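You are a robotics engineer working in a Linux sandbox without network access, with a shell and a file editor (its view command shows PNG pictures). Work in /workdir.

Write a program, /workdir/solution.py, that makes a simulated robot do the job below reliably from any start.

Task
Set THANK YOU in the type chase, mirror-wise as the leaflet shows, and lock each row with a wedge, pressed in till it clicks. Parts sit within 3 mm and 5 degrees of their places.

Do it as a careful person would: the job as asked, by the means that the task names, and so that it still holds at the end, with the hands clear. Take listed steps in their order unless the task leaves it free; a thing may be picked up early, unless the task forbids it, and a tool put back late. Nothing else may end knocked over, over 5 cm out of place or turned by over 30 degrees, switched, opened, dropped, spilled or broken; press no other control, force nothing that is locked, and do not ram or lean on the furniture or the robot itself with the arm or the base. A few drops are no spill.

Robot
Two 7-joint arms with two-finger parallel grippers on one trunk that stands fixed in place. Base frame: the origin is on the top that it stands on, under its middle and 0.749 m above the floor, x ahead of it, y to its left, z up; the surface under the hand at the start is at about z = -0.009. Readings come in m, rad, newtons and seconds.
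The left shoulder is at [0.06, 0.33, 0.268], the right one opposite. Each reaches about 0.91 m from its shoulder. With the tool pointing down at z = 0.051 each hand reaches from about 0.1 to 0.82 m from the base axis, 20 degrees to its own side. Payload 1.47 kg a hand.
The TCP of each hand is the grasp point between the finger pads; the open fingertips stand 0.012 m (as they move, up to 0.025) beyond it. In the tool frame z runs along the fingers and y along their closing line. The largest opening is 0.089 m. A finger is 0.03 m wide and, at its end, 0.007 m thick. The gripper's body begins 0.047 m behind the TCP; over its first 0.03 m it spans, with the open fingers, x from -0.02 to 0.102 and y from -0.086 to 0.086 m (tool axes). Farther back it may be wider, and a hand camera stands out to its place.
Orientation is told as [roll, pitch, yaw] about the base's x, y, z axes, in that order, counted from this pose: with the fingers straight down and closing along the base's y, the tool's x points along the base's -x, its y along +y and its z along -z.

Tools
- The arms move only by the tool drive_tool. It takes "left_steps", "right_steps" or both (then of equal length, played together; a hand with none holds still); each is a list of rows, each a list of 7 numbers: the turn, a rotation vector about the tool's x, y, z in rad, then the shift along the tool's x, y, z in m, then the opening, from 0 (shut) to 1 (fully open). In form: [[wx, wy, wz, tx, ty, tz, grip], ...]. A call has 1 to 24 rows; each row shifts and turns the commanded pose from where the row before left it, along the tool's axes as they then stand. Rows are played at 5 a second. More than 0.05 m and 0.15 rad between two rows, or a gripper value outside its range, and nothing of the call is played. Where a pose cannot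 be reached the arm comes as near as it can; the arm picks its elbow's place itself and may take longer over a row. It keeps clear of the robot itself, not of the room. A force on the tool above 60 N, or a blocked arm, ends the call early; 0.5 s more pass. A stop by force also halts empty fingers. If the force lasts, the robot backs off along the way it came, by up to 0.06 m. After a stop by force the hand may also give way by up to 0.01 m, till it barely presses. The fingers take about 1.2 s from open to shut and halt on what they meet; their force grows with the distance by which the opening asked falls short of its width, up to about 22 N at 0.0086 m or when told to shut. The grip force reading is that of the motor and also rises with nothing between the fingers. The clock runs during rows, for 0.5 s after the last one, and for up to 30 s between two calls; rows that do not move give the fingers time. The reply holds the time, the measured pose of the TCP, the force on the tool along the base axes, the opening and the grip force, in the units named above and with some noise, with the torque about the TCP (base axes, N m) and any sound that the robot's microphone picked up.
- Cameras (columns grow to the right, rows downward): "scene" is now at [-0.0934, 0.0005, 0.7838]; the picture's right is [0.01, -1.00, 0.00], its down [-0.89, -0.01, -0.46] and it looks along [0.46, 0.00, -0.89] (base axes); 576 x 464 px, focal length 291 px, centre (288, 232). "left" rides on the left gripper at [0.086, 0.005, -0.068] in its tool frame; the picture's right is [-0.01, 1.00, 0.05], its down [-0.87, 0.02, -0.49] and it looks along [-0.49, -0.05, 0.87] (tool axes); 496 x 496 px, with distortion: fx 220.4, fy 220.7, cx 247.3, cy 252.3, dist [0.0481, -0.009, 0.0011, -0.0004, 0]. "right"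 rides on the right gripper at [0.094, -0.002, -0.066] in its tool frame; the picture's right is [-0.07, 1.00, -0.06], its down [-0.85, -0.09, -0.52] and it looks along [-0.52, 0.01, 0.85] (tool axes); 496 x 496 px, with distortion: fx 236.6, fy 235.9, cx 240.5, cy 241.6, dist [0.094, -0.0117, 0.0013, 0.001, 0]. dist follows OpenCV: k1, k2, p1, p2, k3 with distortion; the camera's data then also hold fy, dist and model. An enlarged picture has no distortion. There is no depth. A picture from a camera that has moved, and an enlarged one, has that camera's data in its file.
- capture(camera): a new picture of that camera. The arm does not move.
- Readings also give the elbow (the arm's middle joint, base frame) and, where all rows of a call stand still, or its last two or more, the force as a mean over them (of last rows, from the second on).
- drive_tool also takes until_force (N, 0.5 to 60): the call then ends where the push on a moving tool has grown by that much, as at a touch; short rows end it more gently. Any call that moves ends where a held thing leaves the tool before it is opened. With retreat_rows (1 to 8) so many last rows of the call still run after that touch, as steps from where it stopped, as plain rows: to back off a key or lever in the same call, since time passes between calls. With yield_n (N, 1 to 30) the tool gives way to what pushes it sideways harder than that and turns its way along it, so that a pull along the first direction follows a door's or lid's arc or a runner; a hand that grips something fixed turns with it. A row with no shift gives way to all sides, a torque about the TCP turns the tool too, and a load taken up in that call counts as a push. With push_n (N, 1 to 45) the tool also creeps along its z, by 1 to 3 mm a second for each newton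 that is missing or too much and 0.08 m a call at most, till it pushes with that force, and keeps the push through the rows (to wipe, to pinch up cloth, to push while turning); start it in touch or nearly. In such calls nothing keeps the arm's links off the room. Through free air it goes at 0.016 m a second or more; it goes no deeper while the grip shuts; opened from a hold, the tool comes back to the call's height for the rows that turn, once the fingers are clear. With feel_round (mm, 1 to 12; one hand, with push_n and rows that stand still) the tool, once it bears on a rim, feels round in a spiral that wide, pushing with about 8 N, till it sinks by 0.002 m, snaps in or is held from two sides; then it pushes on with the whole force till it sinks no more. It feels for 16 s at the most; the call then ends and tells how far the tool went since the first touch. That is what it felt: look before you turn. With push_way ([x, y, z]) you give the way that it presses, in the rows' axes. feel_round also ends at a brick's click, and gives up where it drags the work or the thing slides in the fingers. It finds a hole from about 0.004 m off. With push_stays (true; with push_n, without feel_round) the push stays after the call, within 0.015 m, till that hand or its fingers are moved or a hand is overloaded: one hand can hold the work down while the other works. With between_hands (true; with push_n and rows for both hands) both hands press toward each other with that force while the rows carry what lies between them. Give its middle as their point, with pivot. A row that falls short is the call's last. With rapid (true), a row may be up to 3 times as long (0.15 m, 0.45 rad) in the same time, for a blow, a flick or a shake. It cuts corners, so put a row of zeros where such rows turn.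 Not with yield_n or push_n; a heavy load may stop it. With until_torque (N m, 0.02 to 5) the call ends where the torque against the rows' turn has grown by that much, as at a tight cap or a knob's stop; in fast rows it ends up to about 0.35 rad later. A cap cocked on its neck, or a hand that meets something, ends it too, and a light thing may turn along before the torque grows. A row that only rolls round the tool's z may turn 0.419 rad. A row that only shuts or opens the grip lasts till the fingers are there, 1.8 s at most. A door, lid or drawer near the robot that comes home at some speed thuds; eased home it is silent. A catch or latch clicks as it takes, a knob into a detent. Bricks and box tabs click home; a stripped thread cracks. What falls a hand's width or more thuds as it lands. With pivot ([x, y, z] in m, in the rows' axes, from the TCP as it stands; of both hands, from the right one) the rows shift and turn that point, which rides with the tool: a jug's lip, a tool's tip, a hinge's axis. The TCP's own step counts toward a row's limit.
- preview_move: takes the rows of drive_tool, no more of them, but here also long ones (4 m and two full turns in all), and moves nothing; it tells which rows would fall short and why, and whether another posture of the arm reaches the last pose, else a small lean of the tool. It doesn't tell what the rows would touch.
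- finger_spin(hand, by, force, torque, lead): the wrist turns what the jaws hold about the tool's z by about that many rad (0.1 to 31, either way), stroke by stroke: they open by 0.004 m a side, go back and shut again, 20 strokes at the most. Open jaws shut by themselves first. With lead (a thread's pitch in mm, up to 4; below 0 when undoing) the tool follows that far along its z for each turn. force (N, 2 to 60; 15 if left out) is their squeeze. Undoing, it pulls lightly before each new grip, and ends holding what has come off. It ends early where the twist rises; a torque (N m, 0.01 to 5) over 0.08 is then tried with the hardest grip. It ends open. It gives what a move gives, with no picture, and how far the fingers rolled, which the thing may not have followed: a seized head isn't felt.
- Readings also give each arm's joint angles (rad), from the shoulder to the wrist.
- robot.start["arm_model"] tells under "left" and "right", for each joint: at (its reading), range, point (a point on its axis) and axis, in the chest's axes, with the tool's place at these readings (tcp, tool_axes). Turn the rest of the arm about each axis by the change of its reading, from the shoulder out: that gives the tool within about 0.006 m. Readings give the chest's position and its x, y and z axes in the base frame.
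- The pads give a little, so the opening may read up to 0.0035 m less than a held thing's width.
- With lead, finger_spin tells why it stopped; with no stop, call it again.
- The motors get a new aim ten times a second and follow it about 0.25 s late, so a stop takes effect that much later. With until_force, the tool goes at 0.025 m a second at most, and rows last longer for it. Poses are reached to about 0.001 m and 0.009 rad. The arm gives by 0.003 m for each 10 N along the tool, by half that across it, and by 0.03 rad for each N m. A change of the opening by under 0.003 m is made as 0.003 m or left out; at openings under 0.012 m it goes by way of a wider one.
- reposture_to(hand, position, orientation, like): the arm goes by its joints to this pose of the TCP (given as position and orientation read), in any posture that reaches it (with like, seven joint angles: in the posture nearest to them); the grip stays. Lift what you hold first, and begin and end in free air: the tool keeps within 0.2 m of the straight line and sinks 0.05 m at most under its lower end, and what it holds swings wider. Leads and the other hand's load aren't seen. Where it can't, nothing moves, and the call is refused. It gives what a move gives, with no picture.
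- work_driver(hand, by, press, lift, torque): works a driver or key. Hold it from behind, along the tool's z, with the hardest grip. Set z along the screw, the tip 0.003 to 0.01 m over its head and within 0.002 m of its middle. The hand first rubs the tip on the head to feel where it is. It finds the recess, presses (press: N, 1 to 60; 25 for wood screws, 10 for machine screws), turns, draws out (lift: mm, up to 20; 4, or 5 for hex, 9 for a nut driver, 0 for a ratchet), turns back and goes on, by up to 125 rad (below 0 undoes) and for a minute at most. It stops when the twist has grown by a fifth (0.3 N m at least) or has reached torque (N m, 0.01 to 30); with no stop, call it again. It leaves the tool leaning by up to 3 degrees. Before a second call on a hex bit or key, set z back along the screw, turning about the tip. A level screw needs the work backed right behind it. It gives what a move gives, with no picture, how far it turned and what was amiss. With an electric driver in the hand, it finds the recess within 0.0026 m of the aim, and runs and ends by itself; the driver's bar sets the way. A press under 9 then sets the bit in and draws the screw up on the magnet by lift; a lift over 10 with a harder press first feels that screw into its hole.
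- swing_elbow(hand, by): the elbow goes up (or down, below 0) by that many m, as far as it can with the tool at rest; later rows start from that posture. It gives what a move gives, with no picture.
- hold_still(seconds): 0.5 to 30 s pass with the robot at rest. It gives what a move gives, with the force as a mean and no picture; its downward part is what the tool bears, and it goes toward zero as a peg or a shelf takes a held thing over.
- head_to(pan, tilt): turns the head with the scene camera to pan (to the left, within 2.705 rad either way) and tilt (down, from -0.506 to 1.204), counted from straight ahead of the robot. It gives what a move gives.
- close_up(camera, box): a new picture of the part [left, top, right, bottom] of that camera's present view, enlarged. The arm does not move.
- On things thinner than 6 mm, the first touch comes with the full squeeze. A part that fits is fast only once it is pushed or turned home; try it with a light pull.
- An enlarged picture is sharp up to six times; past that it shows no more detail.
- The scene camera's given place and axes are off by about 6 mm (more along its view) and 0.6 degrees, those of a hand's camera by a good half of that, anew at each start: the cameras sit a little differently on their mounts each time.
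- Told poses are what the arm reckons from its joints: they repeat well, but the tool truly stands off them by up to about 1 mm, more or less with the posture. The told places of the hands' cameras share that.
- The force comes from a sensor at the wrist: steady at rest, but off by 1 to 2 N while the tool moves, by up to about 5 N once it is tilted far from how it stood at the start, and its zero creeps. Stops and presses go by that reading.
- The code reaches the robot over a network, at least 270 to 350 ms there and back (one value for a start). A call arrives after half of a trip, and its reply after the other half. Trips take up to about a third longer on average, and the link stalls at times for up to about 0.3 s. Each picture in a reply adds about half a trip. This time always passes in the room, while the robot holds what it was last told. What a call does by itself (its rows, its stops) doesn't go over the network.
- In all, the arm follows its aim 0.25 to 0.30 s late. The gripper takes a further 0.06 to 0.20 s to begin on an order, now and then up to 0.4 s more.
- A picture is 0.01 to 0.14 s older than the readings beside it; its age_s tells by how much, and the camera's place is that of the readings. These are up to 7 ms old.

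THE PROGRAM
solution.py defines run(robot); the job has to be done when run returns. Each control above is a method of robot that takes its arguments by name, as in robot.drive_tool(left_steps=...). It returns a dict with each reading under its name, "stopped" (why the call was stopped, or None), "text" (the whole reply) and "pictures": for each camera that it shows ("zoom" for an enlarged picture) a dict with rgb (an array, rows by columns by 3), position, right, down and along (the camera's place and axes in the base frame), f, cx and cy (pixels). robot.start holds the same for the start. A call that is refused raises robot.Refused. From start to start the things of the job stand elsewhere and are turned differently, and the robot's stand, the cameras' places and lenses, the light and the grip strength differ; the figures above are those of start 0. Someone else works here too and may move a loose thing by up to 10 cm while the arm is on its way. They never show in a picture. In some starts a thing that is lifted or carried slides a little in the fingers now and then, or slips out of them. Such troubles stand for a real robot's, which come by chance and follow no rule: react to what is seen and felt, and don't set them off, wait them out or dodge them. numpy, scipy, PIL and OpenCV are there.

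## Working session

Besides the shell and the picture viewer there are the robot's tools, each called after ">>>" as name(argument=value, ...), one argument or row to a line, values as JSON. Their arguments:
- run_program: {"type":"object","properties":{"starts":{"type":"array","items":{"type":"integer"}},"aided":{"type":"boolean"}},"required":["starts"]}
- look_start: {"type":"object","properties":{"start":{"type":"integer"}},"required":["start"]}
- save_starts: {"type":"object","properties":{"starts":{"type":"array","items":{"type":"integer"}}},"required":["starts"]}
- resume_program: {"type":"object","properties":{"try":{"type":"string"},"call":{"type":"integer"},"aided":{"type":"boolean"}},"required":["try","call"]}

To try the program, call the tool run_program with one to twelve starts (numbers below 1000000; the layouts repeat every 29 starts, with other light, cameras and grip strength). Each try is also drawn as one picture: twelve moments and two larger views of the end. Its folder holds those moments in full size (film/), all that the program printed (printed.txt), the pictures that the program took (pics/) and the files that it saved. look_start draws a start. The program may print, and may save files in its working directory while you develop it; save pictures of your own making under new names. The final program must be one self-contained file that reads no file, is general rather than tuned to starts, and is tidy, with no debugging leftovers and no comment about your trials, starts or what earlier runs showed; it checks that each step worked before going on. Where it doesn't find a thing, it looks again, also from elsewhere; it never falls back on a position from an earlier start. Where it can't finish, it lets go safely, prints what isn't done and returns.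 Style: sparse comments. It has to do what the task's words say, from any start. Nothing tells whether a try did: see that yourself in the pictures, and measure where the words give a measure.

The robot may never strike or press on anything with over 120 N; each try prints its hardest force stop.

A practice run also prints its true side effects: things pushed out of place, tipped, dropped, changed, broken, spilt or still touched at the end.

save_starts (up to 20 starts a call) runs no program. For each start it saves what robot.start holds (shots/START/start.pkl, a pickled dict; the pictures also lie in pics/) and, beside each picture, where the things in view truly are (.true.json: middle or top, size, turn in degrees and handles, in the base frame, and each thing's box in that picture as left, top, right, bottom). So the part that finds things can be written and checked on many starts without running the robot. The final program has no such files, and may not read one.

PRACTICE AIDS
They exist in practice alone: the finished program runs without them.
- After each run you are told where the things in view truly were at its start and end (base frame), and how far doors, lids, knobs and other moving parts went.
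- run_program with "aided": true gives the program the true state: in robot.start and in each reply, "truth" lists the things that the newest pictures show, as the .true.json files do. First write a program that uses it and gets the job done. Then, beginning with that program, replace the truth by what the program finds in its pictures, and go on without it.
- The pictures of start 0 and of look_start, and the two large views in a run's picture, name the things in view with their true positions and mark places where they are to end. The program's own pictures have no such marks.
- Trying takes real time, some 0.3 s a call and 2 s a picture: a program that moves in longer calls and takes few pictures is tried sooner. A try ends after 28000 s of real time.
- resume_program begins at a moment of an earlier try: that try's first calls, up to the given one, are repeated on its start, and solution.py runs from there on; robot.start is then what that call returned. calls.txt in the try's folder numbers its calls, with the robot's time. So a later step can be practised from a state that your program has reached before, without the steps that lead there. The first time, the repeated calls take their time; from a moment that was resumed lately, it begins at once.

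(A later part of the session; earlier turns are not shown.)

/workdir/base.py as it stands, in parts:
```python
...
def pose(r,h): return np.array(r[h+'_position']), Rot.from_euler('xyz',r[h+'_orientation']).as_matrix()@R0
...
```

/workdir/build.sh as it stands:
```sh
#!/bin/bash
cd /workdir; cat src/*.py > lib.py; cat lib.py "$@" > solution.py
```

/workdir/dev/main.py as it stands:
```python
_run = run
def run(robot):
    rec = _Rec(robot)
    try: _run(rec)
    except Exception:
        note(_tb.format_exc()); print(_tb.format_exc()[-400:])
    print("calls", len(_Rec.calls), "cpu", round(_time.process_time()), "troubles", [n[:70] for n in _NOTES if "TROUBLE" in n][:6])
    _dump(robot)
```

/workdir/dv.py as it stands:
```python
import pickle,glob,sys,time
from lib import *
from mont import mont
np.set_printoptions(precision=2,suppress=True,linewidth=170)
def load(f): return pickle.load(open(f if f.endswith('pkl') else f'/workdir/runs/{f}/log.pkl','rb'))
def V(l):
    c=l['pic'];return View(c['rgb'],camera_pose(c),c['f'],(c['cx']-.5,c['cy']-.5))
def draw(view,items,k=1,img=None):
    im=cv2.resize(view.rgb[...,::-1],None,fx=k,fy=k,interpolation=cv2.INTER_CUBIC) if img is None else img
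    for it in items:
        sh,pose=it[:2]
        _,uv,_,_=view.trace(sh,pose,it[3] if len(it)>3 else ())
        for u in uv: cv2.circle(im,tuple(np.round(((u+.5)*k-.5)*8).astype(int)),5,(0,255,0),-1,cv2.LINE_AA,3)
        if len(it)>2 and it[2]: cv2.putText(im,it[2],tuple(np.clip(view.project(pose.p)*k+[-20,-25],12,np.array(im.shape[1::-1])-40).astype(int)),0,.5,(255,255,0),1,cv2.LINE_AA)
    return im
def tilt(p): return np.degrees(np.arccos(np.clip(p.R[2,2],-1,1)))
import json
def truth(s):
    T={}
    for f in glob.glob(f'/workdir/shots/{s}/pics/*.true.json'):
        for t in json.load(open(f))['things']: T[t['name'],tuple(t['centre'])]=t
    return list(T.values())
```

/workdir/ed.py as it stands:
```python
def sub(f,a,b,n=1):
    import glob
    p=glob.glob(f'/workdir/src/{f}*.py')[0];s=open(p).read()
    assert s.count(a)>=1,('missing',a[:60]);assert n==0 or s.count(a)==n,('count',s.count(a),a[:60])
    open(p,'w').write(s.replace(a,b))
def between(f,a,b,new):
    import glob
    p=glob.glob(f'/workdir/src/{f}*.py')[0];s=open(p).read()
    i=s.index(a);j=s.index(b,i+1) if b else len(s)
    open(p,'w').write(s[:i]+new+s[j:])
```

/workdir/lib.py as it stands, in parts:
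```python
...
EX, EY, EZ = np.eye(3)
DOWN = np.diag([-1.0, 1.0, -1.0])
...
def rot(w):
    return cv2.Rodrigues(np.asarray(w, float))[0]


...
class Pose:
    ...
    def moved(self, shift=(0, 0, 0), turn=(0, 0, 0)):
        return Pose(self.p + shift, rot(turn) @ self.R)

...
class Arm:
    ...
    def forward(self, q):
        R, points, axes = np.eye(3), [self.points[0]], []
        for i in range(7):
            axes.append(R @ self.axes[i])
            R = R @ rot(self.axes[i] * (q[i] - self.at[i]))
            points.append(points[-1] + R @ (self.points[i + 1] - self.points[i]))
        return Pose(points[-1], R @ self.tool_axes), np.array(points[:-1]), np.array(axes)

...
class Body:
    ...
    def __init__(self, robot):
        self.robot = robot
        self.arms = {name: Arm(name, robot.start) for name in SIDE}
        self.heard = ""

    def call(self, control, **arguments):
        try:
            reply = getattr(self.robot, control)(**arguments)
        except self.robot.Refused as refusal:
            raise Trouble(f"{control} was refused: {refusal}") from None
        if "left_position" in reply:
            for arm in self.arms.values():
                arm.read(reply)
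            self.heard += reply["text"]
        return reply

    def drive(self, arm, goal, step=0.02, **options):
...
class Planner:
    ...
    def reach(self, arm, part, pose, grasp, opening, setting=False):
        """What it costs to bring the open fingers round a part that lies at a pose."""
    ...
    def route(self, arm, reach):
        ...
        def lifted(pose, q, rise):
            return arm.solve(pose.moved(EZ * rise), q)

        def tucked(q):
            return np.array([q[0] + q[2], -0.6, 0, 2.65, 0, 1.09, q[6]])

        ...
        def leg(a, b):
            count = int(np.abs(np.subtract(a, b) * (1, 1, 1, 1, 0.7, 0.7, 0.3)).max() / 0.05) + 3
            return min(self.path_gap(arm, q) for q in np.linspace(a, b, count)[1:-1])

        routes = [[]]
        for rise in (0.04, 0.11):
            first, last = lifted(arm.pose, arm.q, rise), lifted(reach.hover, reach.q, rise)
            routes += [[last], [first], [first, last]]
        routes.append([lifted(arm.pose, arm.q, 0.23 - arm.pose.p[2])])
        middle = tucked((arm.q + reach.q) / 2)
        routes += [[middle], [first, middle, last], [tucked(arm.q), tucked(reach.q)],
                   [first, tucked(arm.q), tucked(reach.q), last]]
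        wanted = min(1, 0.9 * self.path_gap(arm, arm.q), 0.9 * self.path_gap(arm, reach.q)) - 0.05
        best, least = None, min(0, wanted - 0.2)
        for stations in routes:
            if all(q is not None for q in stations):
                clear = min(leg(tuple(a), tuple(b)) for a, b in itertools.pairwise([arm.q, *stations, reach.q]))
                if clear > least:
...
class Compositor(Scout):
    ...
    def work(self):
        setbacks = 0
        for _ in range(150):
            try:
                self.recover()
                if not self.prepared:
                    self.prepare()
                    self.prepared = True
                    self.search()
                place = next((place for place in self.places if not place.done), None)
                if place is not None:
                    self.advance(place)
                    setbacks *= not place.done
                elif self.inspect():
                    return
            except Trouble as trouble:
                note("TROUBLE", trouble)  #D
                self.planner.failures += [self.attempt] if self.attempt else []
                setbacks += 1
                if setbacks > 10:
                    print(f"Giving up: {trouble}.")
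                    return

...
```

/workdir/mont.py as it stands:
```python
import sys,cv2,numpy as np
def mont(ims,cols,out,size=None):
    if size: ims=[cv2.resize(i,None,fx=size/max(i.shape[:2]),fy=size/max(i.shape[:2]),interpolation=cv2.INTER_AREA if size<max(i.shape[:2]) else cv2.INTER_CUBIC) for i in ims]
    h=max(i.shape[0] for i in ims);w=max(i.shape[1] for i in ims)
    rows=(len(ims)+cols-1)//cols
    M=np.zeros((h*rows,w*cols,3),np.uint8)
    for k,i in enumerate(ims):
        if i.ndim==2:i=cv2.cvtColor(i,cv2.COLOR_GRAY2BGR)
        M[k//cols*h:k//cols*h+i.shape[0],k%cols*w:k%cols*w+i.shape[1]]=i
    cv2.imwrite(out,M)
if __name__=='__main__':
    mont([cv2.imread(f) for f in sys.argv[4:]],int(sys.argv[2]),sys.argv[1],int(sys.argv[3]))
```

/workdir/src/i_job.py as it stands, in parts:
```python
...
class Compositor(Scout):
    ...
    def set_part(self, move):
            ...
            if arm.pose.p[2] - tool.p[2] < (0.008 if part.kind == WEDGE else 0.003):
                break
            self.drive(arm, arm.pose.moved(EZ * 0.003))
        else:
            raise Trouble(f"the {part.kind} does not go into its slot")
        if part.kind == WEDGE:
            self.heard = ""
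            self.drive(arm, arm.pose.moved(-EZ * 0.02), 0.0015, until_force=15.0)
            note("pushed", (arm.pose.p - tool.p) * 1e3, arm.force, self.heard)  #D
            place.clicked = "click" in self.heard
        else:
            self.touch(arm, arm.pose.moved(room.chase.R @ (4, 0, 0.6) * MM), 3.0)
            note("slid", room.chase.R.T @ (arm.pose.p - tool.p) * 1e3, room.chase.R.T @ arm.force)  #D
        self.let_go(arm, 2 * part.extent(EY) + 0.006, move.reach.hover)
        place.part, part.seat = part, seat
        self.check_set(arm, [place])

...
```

```bash
cd /workdir && python3 - <<'E'
from ed import *
sub('g',"""        routes.append([lifted(""","""        halfway = (arm.q + reach.q) / 2
        between = Pose((arm.pose.p + reach.hover.p) / 2, arm.forward(halfway)[0].R)
        routes += [[lifted(between.moved(EX * x), halfway, 0.03)] for x in (0, 0.08, -0.08, 0.16, -0.16)]
        routes.append([lifted(""")
sub('g',"middle = tucked((arm.q + reach.q) / 2)","middle = tucked(halfway)")
sub('e',"""        self.heard = ""

""","""        self.heard = ""
        self.bumps = 0

""")
sub('e',"""            self.heard += reply["text"]
""","""            self.heard += reply["text"]
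            self.bumps += "blocked" in (reply["stopped"] or "")
""")
sub('i',"if setbacks > 10:","if setbacks > 10 or self.bumps > 1:")
E
./build.sh dev/log.py dev/main.py
```

```text
(no output)
```

>>> run_program(
  starts=[17],
  aided=true,
)

```text
start 17: the program ran to its end; ended at 549 s after 315 calls; force stops 0; side effects: none; picture: runs/011_start17/film.png
truly, at the start (base frame, m): type chase middle [0.381, 0.018, 0.001], turned -92.0 degrees; letter t block middle [0.332, -0.202, 0.013], turned -35.0 degrees; letter h block middle [0.301, 0.249, 0.013], turned -104.0 degrees; letter a block middle [0.449, -0.27, 0.013], turned -46.0 degrees; letter n block middle [0.435, -0.144, 0.013], turned -146.0 degrees; letter k block middle [0.337, 0.316, 0.013], turned 46.0 degrees; letter y block middle [0.408, 0.223, 0.013], turned 21.0 degrees; letter o block middle [0.305, 0.165, 0.013], turned -46.0 degrees; letter u block middle [0.516, -0.23, 0.013], turned -134.0 degrees; locking wedge middle [0.23, 0.138, 0.008], turned -114.0 degrees; locking wedge middle [0.41, -0.223, 0.008], turned 92.0 degrees; type leaflet middle [0.625, 0.064, 0.125], turned -76.0 degrees; right type board middle [0.416, -0.221, -0.003], turned -71.0 degrees; left type board middle [0.305, 0.236, -0.003], turned -80.0 degrees
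truly, at the end (base frame, m): type chase middle [0.381, 0.017, 0.001], turned -92.0 degrees; letter t block middle [0.409, -0.055, 0.011], turned -92.0 degrees; letter h block middle [0.409, -0.027, 0.011], turned -92.0 degrees; letter a block middle [0.411, 0.005, 0.011], turned -92.0 degrees; letter n block middle [0.411, 0.037, 0.011], turned -92.0 degrees; letter k block middle [0.412, 0.069, 0.011], turned -92.0 degrees; letter y block middle [0.351, -0.016, 0.011], turned -92.0 degrees; letter o block middle [0.351, 0.015, 0.011], turned -92.0 degrees; letter u block middle [0.353, 0.041, 0.011], turned -92.0 degrees; locking wedge middle [0.414, 0.095, 0.01], turned 88.0 degrees; locking wedge middle [0.353, 0.063, 0.01], turned 87.0 degrees; yellow star t-shirt middle [0.342, 0.499, 0.028], its own corners (two of the hem, then the upper outer ends) [[0.364, 0.423, -0.002], [0.34, 0.491, -0.002], [0.427, 0.569, -0.003], [0.28, 0.429, -0.003]], the middle of its top edge [0.346, 0.586, 0.001], 20% lying open; shirt basket middle [0.352, 0.498, 0.035], turned 13.0 degrees; left type board middle [0.305, 0.236, -0.003], turned -80.0 degrees; right type board middle [0.416, -0.221, -0.003], turned -71.0 degrees
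THANK YOU is set and both rows are locked.
calls 315 cpu 16 troubles []
```

```bash
cd /workdir; grep -v "refit\|letter\|the force on the tool changed by as much as was asked; the commanded pose now lies on the row's line, as far along as the tool got$" runs/011_start17/notes.txt | cut -c1-170 | head -150; grep -i "click\|sound" runs/011_start17/notes.txt | cut -c1-250
```

```text
[10] chase [370.18  23.46  11.  ] y-92.0 t0.0 213.64 0.91
[12] chase [383.4   15.39  11.9 ] y-91.7 t0.0 0.90
[14] chase [382.96  14.84  10.85] y-91.7 t0.0 0.93
[16] chase [383.72  19.4   10.37] y-91.6 t0.0 0.92
[18] chase [380.54  20.41  10.86] y-91.6 t0.0 0.89
[20] chase [379.36  18.02  10.19] y-91.6 t0.0 0.91
[22] chase [379.02  19.35  10.52] y-91.7 t0.0 0.93
[25] felt 9.41 seen 10.52
[27] hand_eye [-0.79  0.62 -1.26  0.7  -5.62  0.49] 216.49 [381.66  18.27] 9.41 
 [[ 0.32 -0.29 -0.1  -0.58  0.2  -0.16]
 [-0.33  0.15  0.19  0.09 -0.71  0.15]
 [ 0.33 -0.39  0.03  0.13 -0.3   0.07]
 [-0.23  0.4  -0.4  -0.45 -0.43 -0.06]
 [-0.08  0.13  0.23 -0.23 -0.21 -0.01]]
[30] chase [381.41  17.33  11.81] y-92.1 t0.0 0.92
[32] chase [381.87  16.37  11.52] y-92.1 t0.0 0.90
[34] chase [382.61  16.73  11.76] y-92.1 t0.0 0.89
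[36] chase [382.61  17.12  11.35] y-92.1 t0.0 0.88
[38] chase [382.58  16.6   11.7 ] y-92.1 t0.0 0.91
[41] felt 9.11 seen 11.70
[43] hand_eye [-0.46 -0.87  1.75  3.    3.51  0.21] 216.49 [382.05  16.84] 9.11 
 [[-0.23  0.19 -0.49  0.02  1.46 -0.05]
 [ 0.33 -0.11 -0.21 -0.22 -0.39  0.14]
 [-0.36  0.09  0.68 -0.13 -0.16  0.17]
 [ 0.27 -0.12 -0.16 -0.61  0.48 -0.23]
 [-0.01 -0.05  0.3  -0.49 -0.1  -0.04]]
[43]   lump wedge [232.67 138.41   5.14] y-60.3 t89.6 0.96
[50]    options [('wedge', 100, 0.75), ('wedge', 100, 0.75), ('wedge', 99, 0.75), ('wedge', 167, 0.87), ('wedge', 167, 0.87), ('wedge', 167, 0.87), ('wedge', 167, 0.87), 
[50]    options [('wedge', 167, 0.87), ('wedge', 99, 0.75), ('wedge', 99, 0.75), ('wedge', 167, 0.87)]
[50]   examined wedge [230.58 138.36   8.67] y-60.1 t90.0 [-1. -0. -0.] 0.87
[50]   lump wedge [ 411.98 -225.7     5.12] y-87.3 t92.8 0.94
[56] posture differs [ 0.31 -0.06  0.    2.55  0.    0.65  2.41] [ 0.1  -0.06  0.21  2.55  0.02  0.65  2.39]
[57]    options [('wedge', 156, 0.88), ('wedge', 156, 0.88), ('wedge', 156, 0.88), ('wedge', 156, 0.88), ('wedge', 156, 0.88), ('wedge', 156, 0.88), ('wedge', 156, 0.88),
[57]    options [('wedge', 156, 0.88), ('wedge', 108, 0.74), ('wedge', 108, 0.74), ('wedge', 156, 0.88)]
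[57]   examined wedge [ 410.41 -224.16    8.53] y92.4 t90.9 [1. 0. 0.] 0.88
[59] MOVE T right set 0.33 pick 0.26 lean 0.00 -> [409.14 -55.77  10.92] y-92.0 t0.0
[65] gripped 35.90 36.08 [0.  0.1 0.3] [ 0.71 -0.19  0.53]
[68] held [ 0.61 -0.45 -1.51] 0.67 0.84
[69] chase [381.94  16.96   9.35] y-92.1 t0.0 0.89
[71] entry 0 True [-0.14  0.91  1.05] [0.1 0.1 0.5]
[72] slid [-0.02  0.36  1.85] [-1.9   0.03 -0.2 ]
[75] chase [381.96  16.93   9.13] y-92.1 t0.0 0.87
[75] check T [-0.34  0.32  0.42] [ 0.    0.   -0.51]
[78] MOVE H left set 0.79 pick 0.74 lean 0.00 -> [410.02 -27.13  10.93] y87.9 t0.0
[84] gripped 35.90 36.08 [ 0.  -0.2  0.4] [ 0.03  0.19 -0.31]
[87] held [ 0.05 -0.12 -0.22] 1.61 0.86
[88] chase [381.6   18.05   9.43] y-91.8 t0.0 0.90
[90] entry 0 True [-0.11 -0.76  8.84] [ 0.6   0.12 -0.3 ]
[92] held [0.03 0.02 0.01] 0.03 0.84
[93] chase [381.41  18.1    9.45] y-91.7 t0.0 0.89
[95] entry 0 True [0.13 0.51 8.91] [ 0.21 -0.39  0.4 ]
[98] entry 0.50 True [0.72 0.33 8.91] [ 0.41 -0.29  0.7 ]
[101] entry -0.50 True [-0.26  0.7   0.61] [ 0.21 -0.39  0.8 ]
[102] slid [-0.04 -0.57  0.81] [-0.03  1.1  -0.1 ]
[105] chase [381.39  18.36   9.39] y-91.8 t0.0 0.90
[105] check H [0.71 0.37 1.12] [-0.    0.   -0.15]
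[108] MOVE A right set 0.35 pick 0.27 lean 0.00 -> [410.68   6.23  11.2 ] y-91.8 t0.0
[114] gripped 35.90 36.08 [0.1 0.  0.1] [ 0.11  0.1  -0.12]
[117] held [ 0.03 -0.32 -0.48] -0.63 0.84
[118] chase [381.99  16.72   9.5 ] y-92.1 t0.0 0.92
[120] entry 0 True [-0.9   0.81  0.25] [-0.2   0.09  0.7 ]
[121] slid [-0.59  0.67  1.55] [-0.21  0.19 -0.3 ]
[124] chase [382.29  16.66   9.16] y-92.1 t0.0 0.90
[124] check A [-0.38  0.45  0.7 ] [ 0.    0.   -0.24]
[126] MOVE N right set 0.37 pick 0.34 lean 0.00 -> [412.71  36.93  10.96] y87.9 t0.0
[132] gripped 35.90 36.08 [0.  0.2 0.3] [0.54 0.79 0.58]
[135] held [-0.09  0.3  -0.79] 1.37 0.82
[136] chase [381.93  16.75   9.1 ] y-92.0 t0.0 0.87
[138] entry 0 True [ 1.23 -0.24  0.72] [0.17 0.71 0.8 ]
[139] slid [ 0.73 -0.21  1.42] [-0.21  0.39 -0.4 ]
[142] chase [381.94  16.79   9.22] y-92.0 t0.0 0.88
[142] check N [-0.5   0.56  0.11] [-0.   -0.   -0.69]
[142] MOVE K left put 2.96 pick 0.47 lean 14.90 -> [344.61 103.05  21.64] y58.0 t0.0
[149] gripped 32.50 32.37 [ 0.1 -0.3  0.2] [ 0.   -0.63 -0.88]
[152] held [-1.07 -0.44 -0.18] 1.22 0.84
[154] put True [1.01 0.45 1.53] [-0.3 -0.1  1.3]
[156] MOVE K left set 0.44 pick 0.28 lean 0.00 -> [413.44  68.87  11.03] y-92.0 t0.0
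[162] gripped 35.90 36.08 [ 0.  -0.1  0.4] [ 0.13 -0.04 -0.16]
[165] held [ 0.22 -0.31 -0.06] 0.89 0.87
[166] chase [381.57  18.51   9.56] y-91.8 t0.0 0.91
[168] entry 0 True [0.92 0.32 0.6 ] [ 0.51 -0.38  0.6 ]
[169] slid [0.13 0.02 1.  ] [0.28 0.51 0.  ]
[172] chase [381.78  18.07   9.7 ] y-91.8 t0.0 0.92
[172] check K [-0.1  -0.41  0.93] [0.   0.   0.02]
[172] MOVE wedge right put 0.84 pick 0.38 lean 60.16 -> [344.19 104.22  20.32] y-31.8 t0.0
[179] gripped 35.90 36.08 [ 0.3 -0.1  0.1] [-0.15  0.85 -0.14]
[183] held [ 0.2  -0.88 -0.69] -2.03 0.84
[185] put True [ 0.12  0.67 -0.16] [-0.2  0.8  0.5]
[187] MOVE wedge left set 0.32 pick 0.25 lean 0.00 -> [413.92  94.92   9.7 ] y-91.8 t0.0
[194] gripped 35.90 36.08 [-0.9  0.   0.8] [ 0.74  0.15 -0.13]
[197] held [-0.   -0.48 -0.97] 2.10 0.92
[198] chase [381.79  18.32   9.61] y-91.8 t0.0 0.86
[200] entry 0 True [-0.71  0.68  0.52] [-0.47 -1.01  1.4 ]
[201] pushed [0.8  0.69 0.52] [-1.2  1.   2. ] clock: 360.0
left_position: [0.4144, 0.104, 0.0359]
left_orientation: [0.002, -0.039, 1.541]
left_force: [-1.2, 1.0, 2.0]
left_moment: [0.09, 0.01, -0.02]
left_grip_width: 0.0359
left_grip_force: 27.8
left_joint angles: [0.634, 0.211, -0.056, 2.412, -0.04, 0.539, -0.988]
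left_elbow: [0.1529, 0.266, 0.5429]
right_position: [0.3199, -0.3798, 0.2497]
right_orientation: [0.002, 0.0, 3.142]
right_force: [0.2, 0.1, 0.1]
right_moment: [0.0, 0.06, 0.01]
right_grip_width: 0.0471
right_grip_force: 0.0
right_joint angles: [-0.183, -0.752, -0.003, 2.606, -0.003, 1.288, -0.185]
right_elbow: [-0.099, -0.3011, 0.5181]
left joints allow a turn about the tool's z of: [2.793, -4.887]
chest position: [0.0001, 0.0001, 0.2678]
chest axes: [[1.0, 0.0, 0.0], [0.0, 1.0, 0.0], [0.0, 0.0, 1.0]]
head pan, tilt: [0.0, 1.049]
[204] chase [381.79  18.01   9.63] y-91.9 t0.0 0.90
[204] check wedge [0.05 0.16 2.21] [0.   0.   1.08]
[207] chase [381.68  17.94   9.7 ] y-91.8 t0.0 0.89
[207] check wedge [0.12 0.05 2.43] [0.   0.   1.48]
[209] press touch [ 0.01 -1.26  0.83] [-0.3 -0.3  0.6] clock: 370.2
left_position: [0.4144, 0.1055, 0.0588]
left_orientation: [0.002, 0.003, 1.539]
left_force: [-0.5, -0.4, 0.1]
left_moment: [0.05, -0.07, 0.0]
left_grip_width: 0.0
left_grip_force: 21.9
left_joint angles: [0.611, 0.138, -0.045, 2.429, 0.017, 0.574, -1.054]
left_elbow: [0.1371, 0.279, 0.5511]
right_position: [0.3199, -0.3798, 0.2497]
right_orientation: [0.002, 0.0, 3.142]
right_force: [0.3, 0.2, 0.2]
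right_moment: [-0.02, 0.06, 0.01]
right_grip_width: 0.0471
right_grip_force: 0.0
right_joint angles: [-0.183, -0.752, -0.003, 2.606, -0.003, 1.288, -0.185]
right_elbow: [-0.099, -0.3011, 0.5181]
left joints allow a turn about the tool's z of: [2.094, -4.189]
chest position: [0.0001, 0.0001, 0.2678]
chest axes: [[1.0, 0.0, 0.0], [0.0, 1.0, 0.0], [0.0, 0.0, 1.0]]
head pan, tilt: [0.0, 1.049]clock: 372.0
left_position: [0.4142, 0.1046, 0.0454]
left_orientation: [0.002, 0.004, 1.538]
left_force: [-0.3, -0.3, 0.6]
left_moment: [0.09, -0.02, -0.01]
left_grip_width: 0.0
left_grip_force: 21.5
left_joint angles: [0.607, 0.175, -0.042, 2.433, 0.021, 0.534, -1.054]
left_elbow: [0.145, 0.2731, 0.548]
right_position: [0.3199, -0.3798, 0.2497]
right_orientation: [0.002, 0.0, 3.142]
right_force: [0.2, 0.1, 0.0]
```

View /workdir/runs/011_start17/film.png

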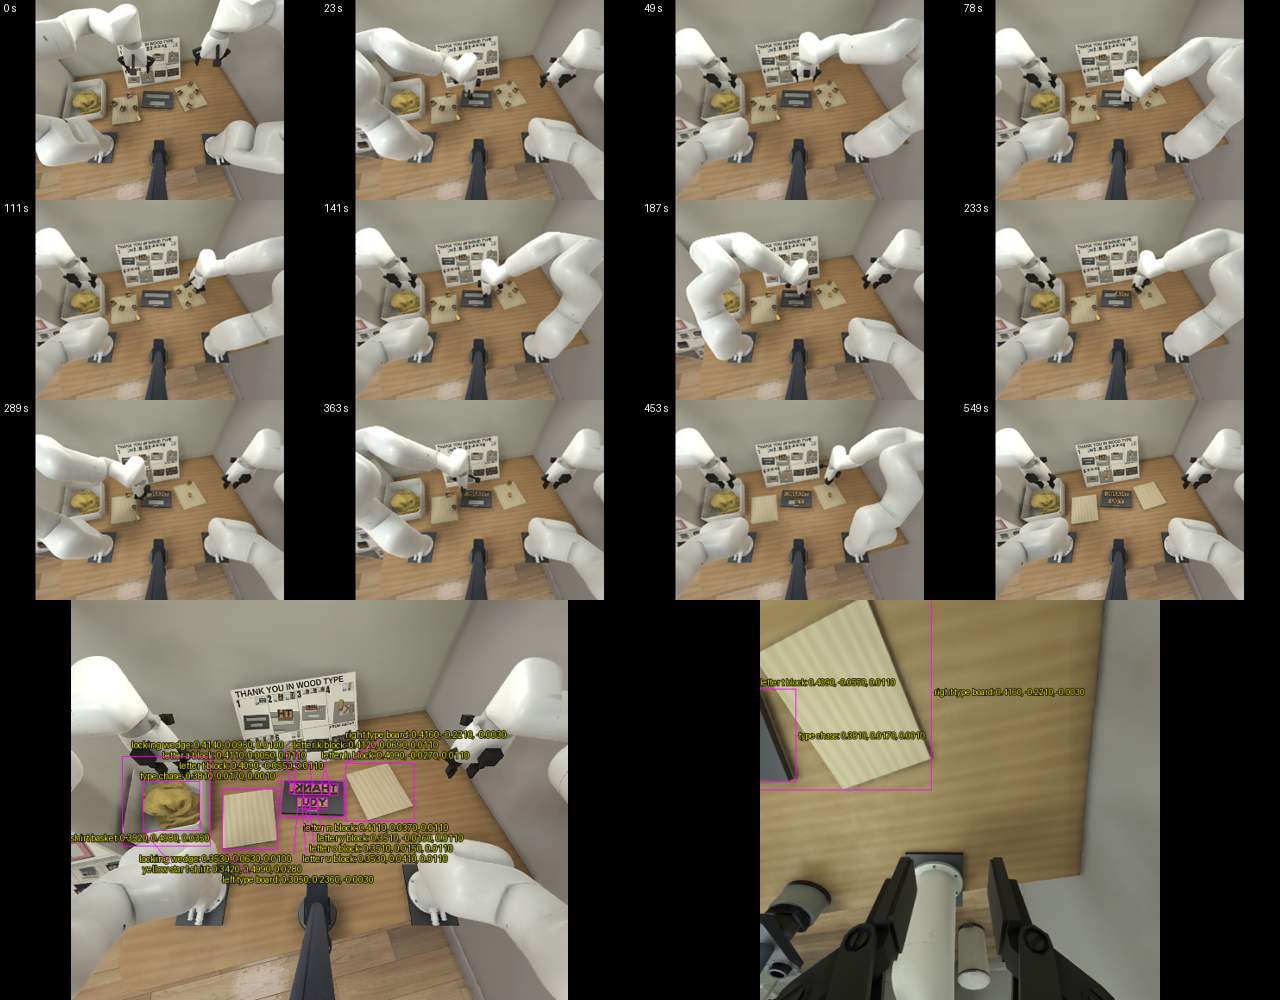

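```bash
cd /workdir && sed -i 's/, self.heard)  #D/, "click" in self.heard)  #D/' src/i_job.py; grep "^\[" runs/011_start17/notes.txt | grep "press\|push\|check wedge\|refit wedge" | cut -c1-110 | tail -24; python3 -c "
import pickle
s,c=pickle.load(open('runs/011_start17/calls.pkl','rb'))
print({k for n,kk,r in c for k in r}-set(s))
import collections,re
print(collections.Counter(re.sub(r'[-\d.]+','#',l)[:90] for n,k,r in c for l in r['text'].splitlines() if not l.startswith(('left_','right_','chest','clock','head'))))
for i in range(199,214):
    n,k,r=c[i]
    if 'clock' in r: print(i+1,k.get('until_force'),r['clock'],r['left_position'],r['left_force'],(r['stopped'] or '')[:18])
    else: print([t for t in r['truth'] if 'wedge' in t['name']])
"
```

```text
[207] check wedge [0.12 0.05 2.43] [0.   0.   1.48]
[209] press touch [ 0.01 -1.26  0.83] [-0.3 -0.3  0.6] clock: 370.2
[210] pressed 15.00 [ 0.41 -1.36  0.73] [-0.2 -0.5  0.8] clock: 370.2
[211] pressed 30.00 [ 0.51 -1.06 -0.37] [-0.8 -0.4  1.4] clock: 370.2
[212] pressed 50.00 [ 0.61 -0.76 -0.37] [-1.5  0.3  2.6] clock: 370.2
[215]   refit wedge [414.19  95.08  10.6 ] y-91.7 t0.3 0.93 moved [0.1  0.17 1.07]
[215] check wedge [-0.18  0.1   1.07] [0.   0.   0.09]
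[271]   refit wedge [ 410.76 -224.04    7.12] y92.2 t88.2 0.92 moved [ 1.12 -1.23 -0.13]
[286]   refit wedge [342.97 105.22  20.38] y178.9 t0.7 0.91 moved [-1.52  1.85  0.54]
[296] pushed [0.47 0.45 1.04] [-0.9  1.   2. ] clock: 519.9
[299]   refit wedge [353.51  63.92  10.51] y88.3 t0.4 0.95 moved [-0.04  0.93  1.19]
[299] check wedge [0.93 0.07 1.19] [-0.   -0.    0.08]
[302]   refit wedge [353.46  64.19  10.55] y88.5 t0.4 0.94 moved [-0.15  0.91  1.19]
[302] check wedge [0.9  0.18 1.19] [-0.   -0.    0.37]
[304] press touch [-0.16  0.15  1.17] [ 0.1 -0.8  0.9] clock: 529.1
[305] pressed 15.00 [ 0.84 -0.05  1.37] [-0.6 -0.2  1.5] clock: 529.1
[306] pressed 30.00 [ 0.54 -0.45  1.27] [ 0.1 -0.1  2.2] clock: 529.1
[307] pressed 50.00 [ 0.74 -0.45  0.07] [-0.8 -0.2  2.7] clock: 529.1
[310]   refit wedge [353.63  64.08   9.39] y87.4 t1.2 0.94 moved [-0.07  0.86 -0.21]
[310] check wedge [ 0.86  0.1  -0.21] [-0.  -0.  -0.8]
[312]   refit wedge [413.87  94.06  10.95] y-91.1 t0.9 0.92 moved [-0.09 -0.72  1.53]
[312] check wedge [ 0.72 -0.07  1.53] [0.   0.   0.69]
[314]   refit wedge [353.61  63.95   9.01] y87.3 t0.3 0.93 moved [-0.04  1.05 -0.08]
[314] check wedge [ 1.04  0.08 -0.08] [-0.   -0.   -0.88]
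{'2.93 times; it has an f, cx and cy of its own', 'stopped in row 10 (left hand)', 'stopped in row 6 (right hand)', '1.72 times; it has an f, cx and cy of its own', '1.75 times; it has an f, cx and cy of its own', '4.54 times; it has an f, cx and cy of its own', '1.77 times; it has an f, cx and cy of its own', '2.07 times; it has an f, cx and cy of its own', '3.09 times; it has an f, cx and cy of its own', '4.30 times; it has an f, cx and cy of its own', '2.45 times; it has an f, cx and cy of its own', 'stopped in row 6 (left hand)', 'heard', '2.19 times; it has an f, cx and cy of its own', '1.81 times; it has an f, cx and cy of its own', '1.89 times; it has an f, cx and cy of its own', 'stopped in row 10 (right hand)', '2.46 times; it has an f, cx and cy of its own', 'stopped in row 15 (left hand)', '1.73 times; it has an f, cx and cy of its own', '5.01 times; it has an f, cx and cy of its own', '3.15 times; it has an f, cx and cy of its own', '2.09 times; it has an f, cx and cy of its own', '3.74 times; it has an f, cx and cy of its own', '1.78 times; it has an f, cx and cy of its own', '1.83 times; it has an f, cx and cy of its own', '3.58 times; it has an f, cx and cy of its own', '1.59 times; it has an f, cx and cy of its own', '1.64 times; it has an f, cx and cy of its own', 'taken', '3.24 times; it has an f, cx and cy of its own', '1.51 times; it has an f, cx and cy of its own', '3.21 times; it has an f, cx and cy of its own', "left joints allow a turn about the tool's z of", '2.01 times; it has an f, cx and cy of its own', "right joints allow a turn about the tool's z of", '2.08 times; it has an f, cx and cy of its own', '1.99 times; it has an f, cx and cy of its own', '1.61 times; it has an f, cx and cy of its own', 'stopped in row 4 (left hand)', '1.52 times; it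 has an f, cx and cy of its own', '3.34 times; it has an f, cx and cy of its own', '2.02 times; it has an f, cx and cy of its own', '1.96 times; it has an f, cx and cy of its own', 'stopped in row 11 (right hand)', '1.84 times; it has an f, cx and cy of its own', 'stopped in row 3 (left hand)', 'right_mean force', 'stopped in row 5 (left hand)', '3.53 times; it has an f, cx and cy of its own', '3.17 times; it has an f, cx and cy of its own', '3.26 times; it has an f, cx and cy of its own', '3.38 times; it has an f, cx and cy of its own', '1.97 times; it has an f, cx and cy of its own', '2.31 times; it has an f, cx and cy of its own', '3.43 times; it has an f, cx and cy of its own', '1.76 times; it has an f, cx and cy of its own', 'left_mean force', '2.06 times; it has an f, cx and cy of its own', '1.82 times; it has an f, cx and cy of its own', '3.61 times; it has an f, cx and cy of its own', '1.85 times; it has an f, cx and cy of its own', '3.23 times; it has an f, cx and cy of its own', '1.40 times; it has an f, cx and cy of its own', '2.32 times; it has an f, cx and cy of its own', '3.71 times; it has an f, cx and cy of its own', '3.04 times; it has an f, cx and cy of its own', '5.29 times; it has an f, cx and cy of its own', '3.51 times; it has an f, cx and cy of its own', '3.28 times; it has an f, cx and cy of its own', '5.14 times; it has an f, cx and cy of its own', '1.74 times; it has an f, cx and cy of its own', '4.43 times; it has an f, cx and cy of its own', '3.02 times; it has an f, cx and cy of its own', '3.20 times; it has an f, cx and cy of its own', 'stopped in row 11 (left hand)', '3.07 times; it has an f, cx and cy of its own'}
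Counter({"left joints allow a turn about the tool's z of: [#, #]": 98, '# times; it has an f, cx and cy of its own': 83, "right joints allow a turn about the tool's z of: [#, #]": 62, 'stopped in row # (left hand): the force on the tool changed by as much as was asked; the c': 21, 'stopped in row # (right hand): the force on the tool changed by as much as was asked; the ': 7, 'heard: snap': 2, 'taken': 1})
200 4.0 357.9 [0.4143, 0.104, 0.0359] [-1.0, 0.5, 1.4] stopped in row 6 (
201 15.0 360.0 [0.4144, 0.104, 0.0359] [-1.2, 1.0, 2.0] stopped in row 6 (
202 None 361.4 [0.4143, 0.1032, 0.0359] [0.1, -0.7, 0.2] 
203 None 363.3 [0.4137, 0.1022, 0.0966] [-0.4, -0.3, -0.2] 
[{'name': 'locking wedge', 'centre': [0.414, 0.095, 0.011], 'size': [0.015, 0.036, 0.021], 'yaw': 90.0, 'tilt': 0, 'foot_top_z': [0.0, 0.022]}, {'name': 'locking wedge', 'centre': [0.41, -0.223, 0.008], 'size': [0.015, 0.036, 0.021], 'yaw': 92.0, 'tilt': 90, 'foot_top_z': [0.001, 0.016]}]
205 None 365.7 [0.4139, 0.1064, 0.0945] [-0.5, -0.6, 0.2] 
206 None 367.5 [0.4141, 0.1054, 0.0945] [-0.5, -0.4, 0.1] 
[{'name': 'locking wedge', 'centre': [0.414, 0.095, 0.011], 'size': [0.015, 0.036, 0.021], 'yaw': 90.0, 'tilt': 0, 'foot_top_z': [0.0, 0.022]}, {'name': 'locking wedge', 'centre': [0.41, -0.223, 0.008], 'size': [0.015, 0.036, 0.021], 'yaw': 92.0, 'tilt': 90, 'foot_top_z': [0.001, 0.016]}]
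208 4.0 370.2 [0.4144, 0.1055, 0.0588] [-0.5, -0.4, 0.1] 
209 4.0 372.0 [0.4142, 0.1046, 0.0454] [-0.3, -0.3, 0.6] stopped in row 4 (
210 15.0 374.0 [0.4146, 0.1045, 0.0453] [-0.2, -0.5, 0.8] stopped in row 6 (
211 30.0 376.9 [0.4147, 0.1048, 0.0442] [-0.8, -0.4, 1.4] stopped in row 10 
212 50.0 380.7 [0.4148, 0.1051, 0.0442] [-1.5, 0.3, 2.6] stopped in row 15 
213 None 382.1 [0.4129, 0.1059, 0.0942] [-0.2, -0.7, -0.1] 
214 None 383.9 [0.4131, 0.1057, 0.094] [-0.3, -0.7, 0.1] 
```

```bash
cd /workdir && cat > /tmp/q.py <<'E'
import sys; sys.path.insert(0,'/workdir')
from dv import *
s,c=load('runs/011_start17/calls.pkl')
cmd={};D={'left':[],'right':[]}
for i,(n,k,r) in enumerate(c):
    if n=='reposture_to':
        h=k['hand'];cmd[h]=Pose(k['position'],Rotation.from_euler('xyz',k['orientation']).as_matrix()@DOWN)
    elif n=='drive_tool':
        h='left' if 'left_steps' in k else 'right'
        if r['stopped']: cmd[h]=None
        for row in k[h+'_steps']:
            if cmd.get(h): cmd[h]=cmd[h]*Pose(row[3:6],rot(row[:3]))
    else: continue
    if cmd.get(h):
        e=Rotation.from_matrix(cmd[h].R@DOWN).as_euler('xyz')
        D[h].append((i+1,n[0],cmd[h].p*1e3,np.array(r[h+'_position'])*1e3,e*1e3,np.array(r[h+'_orientation'])*1e3))
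for d in D['right'][6:44]: print(d[0],d[1],d[3],(d[3]-d[2]).round(1),d[5],(d[5]-d[4]).round(0))
for h in D:
    P=np.array([r[h+'_position'] for n,k,r in c if h+'_steps' in k])*1e3
    for ax in range(3):
        st=np.arange(.6,2.2,.0005);a=np.abs(np.exp(2j*np.pi*np.unique(P[:,ax])[:,None]/st).mean(0));print(h,ax,st[a.argmax()].round(4),a.max().round(2),end=' | ')
E
python3 /tmp/q.py
```

```text
39 d [344.5  18.  122. ] [-0.3 -0.5 -0.6] [  2.   0. 352.] [2. 0. 3.]
40 r [339.6 -67.3  77.2] [ 0.4 -0.5  0.6] [ 0.  0. -2.] [ 0.  0. -2.]
44 r [ 319.7 -379.8  250.1] [-0.3  0.2  0.1] [  -1.   -1. 3134.] [-1. -1. -8.]
52 r [ 396.3 -224.1   89.6] [-0.3  0.1  0.1] [    3.    -2. -3138.] [    3.    -2. -6280.]
54 r [ 418.7 -239.6   89.6] [0.4 0.2 0.1] [   -1.     4. -1046.] [-1.  4.  1.]
56 r [ 420.8 -212.8   89.4] [-0.2  0.3 -0.1] [   2.    2. 1047.] [ 2.  2. -0.]
58 r [ 336.8 -198.4  113.4] [-0.2  0.2 -0.2] [  -3.   -3. 1047.] [-3. -3. -0.]
60 d [ 336.9 -198.4  113.3] [-0.1  0.2 -0.3] [  -2.   -2. 1047.] [-2. -2. -0.]
61 r [ 328.9 -199.8   96.9] [-0.6  0.1 -0.5] [   0.    0. 2531.] [-0. -0.  3.]
63 d [ 329.4 -200.1   67.6] [-0.  -0.3 -0.4] [   2.   -2. 2520.] [ 2. -2. -2.]
64 d [ 329.4 -200.    37.9] [ 0.1 -0.3 -0.1] [   2.    0. 2520.] [ 3. -1. -3.]
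65 d [ 329.5 -199.9   38.1] [ 0.2 -0.2  0.1] [   0.    0. 2520.] [ 1. -1. -3.]
66 d [ 329.7 -200.6   98.2] [ 0.7 -0.9  0.3] [   0.    0. 2520.] [ 1. -1. -5.]
67 r [408.7 -52.5  95. ] [-0.6  0.1 -0.7] [  -4.   -5. 1539.] [-4. -5.  4.]
70 d [409.3 -48.8  60.8] [0.1 0.2 0.2] [   5.   -4. 1531.] [1. 3. 0.]
76 r [ 320.1 -380.3  249.8] [ 0.1 -0.3 -0.2] [  -2.    3. 3140.] [-2.  3. -2.]
107 r [ 444.  -271.   113.6] [0.2 0.4 0.1] [   2.    0. 3140.] [ 2.  0. -2.]
109 d [ 443.8 -271.1  113.4] [ 0.   0.3 -0.1] [   0.    2. 3138.] [ 0.  2. -4.]
110 r [ 448.4 -270.4   97.3] [-0.4  0.4  0.1] [   3.    0. 2339.] [ 3. -0.  0.]
112 d [ 449.7 -270.5   67.9] [ 0.2  0.4 -0.1] [   3.    0. 2340.] [ 6. -0. -1.]
113 d [ 449.2 -270.7   37.2] [-0.2  0.1 -0.9] [  -2.    0. 2341.] [ 2. -0. -1.]
114 d [ 449.2 -270.5   38. ] [-0.2  0.3 -0.1] [  -3.    0. 2341.] [ 1. -0. -1.]
115 d [ 449.6 -270.6   98.1] [ 0.3  0.4 -0.2] [  -3.    0. 2341.] [ 0. -0. -1.]
116 r [410.4   6.1  95.6] [-0.3 -0.1 -0.3] [  -3.    0. 1545.] [-3.  0.  5.]
119 d [411.6   8.6  60.7] [ 0.4 -0.3 -0.1] [   0.   11. 1527.] [-3.  0. -2.]
125 r [ 439.1 -139.   113.9] [0.2 0.8 0.4] [  -3.    2. 1401.] [-3.  2.  5.]
127 d [ 439.2 -140.1  113.7] [ 0.3 -0.3  0.2] [  -3.    2. 1392.] [-3.  2. -4.]
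128 r [ 436.9 -143.4   96.4] [-0.4  0.3 -0. ] [   -2.     0. -2548.] [-2.  0.  1.]
130 d [ 437.6 -145.3   67.1] [ 0.5 -0.4 -0.3] [   -2.     0. -2552.] [-4.  0. -4.]
131 d [ 437.1 -143.8   37.8] [0.2 1.  0.3] [    0.     0. -2552.] [-3.  0. -5.]
132 d [ 437.2 -143.8   38. ] [0.3 1.  0.5] [    0.     0. -2552.] [-3.  0. -5.]
133 d [ 436.9 -144.3   98.1] [0.2 0.6 0.7] [    0.     0. -2550.] [-3.  0. -5.]
134 r [412.5  39.   95.1] [-0.3  0.5 -0.6] [    2.     2. -1604.] [2. 2. 3.]
137 d [412.2  43.8  61.3] [-0.3  0.1  0.3] [    2.   -25. -1608.] [4. 1. 2.]
144 r [ 319.3 -380.2  250.4] [-0.7 -0.2  0.4] [   0.    5. 3141.] [ 0.  5. -1.]
173 d [ 319.8 -379.7  250.2] [-0.2  0.3  0.2] [    2.     2. -3140.] [    2.     2. -6282.]
175 r [257.7  90.9  88.4] [-0.1 -0.1 -0.3] [    0.  1045. -1051.] [ 0. -5. -2.]
177 d [250.1 106.3  56.5] [ 0.1  0.6 -0.6] [    3.  1054. -1056.] [ 3. -1.  2.]
left 0 2.14 0.28 | left 1 1.9065 0.28 | left 2 1.4185 0.28 | right 0 1.997 0.4 | right 1 1.891 0.4 | right 2 1.2545 0.37 | 
```

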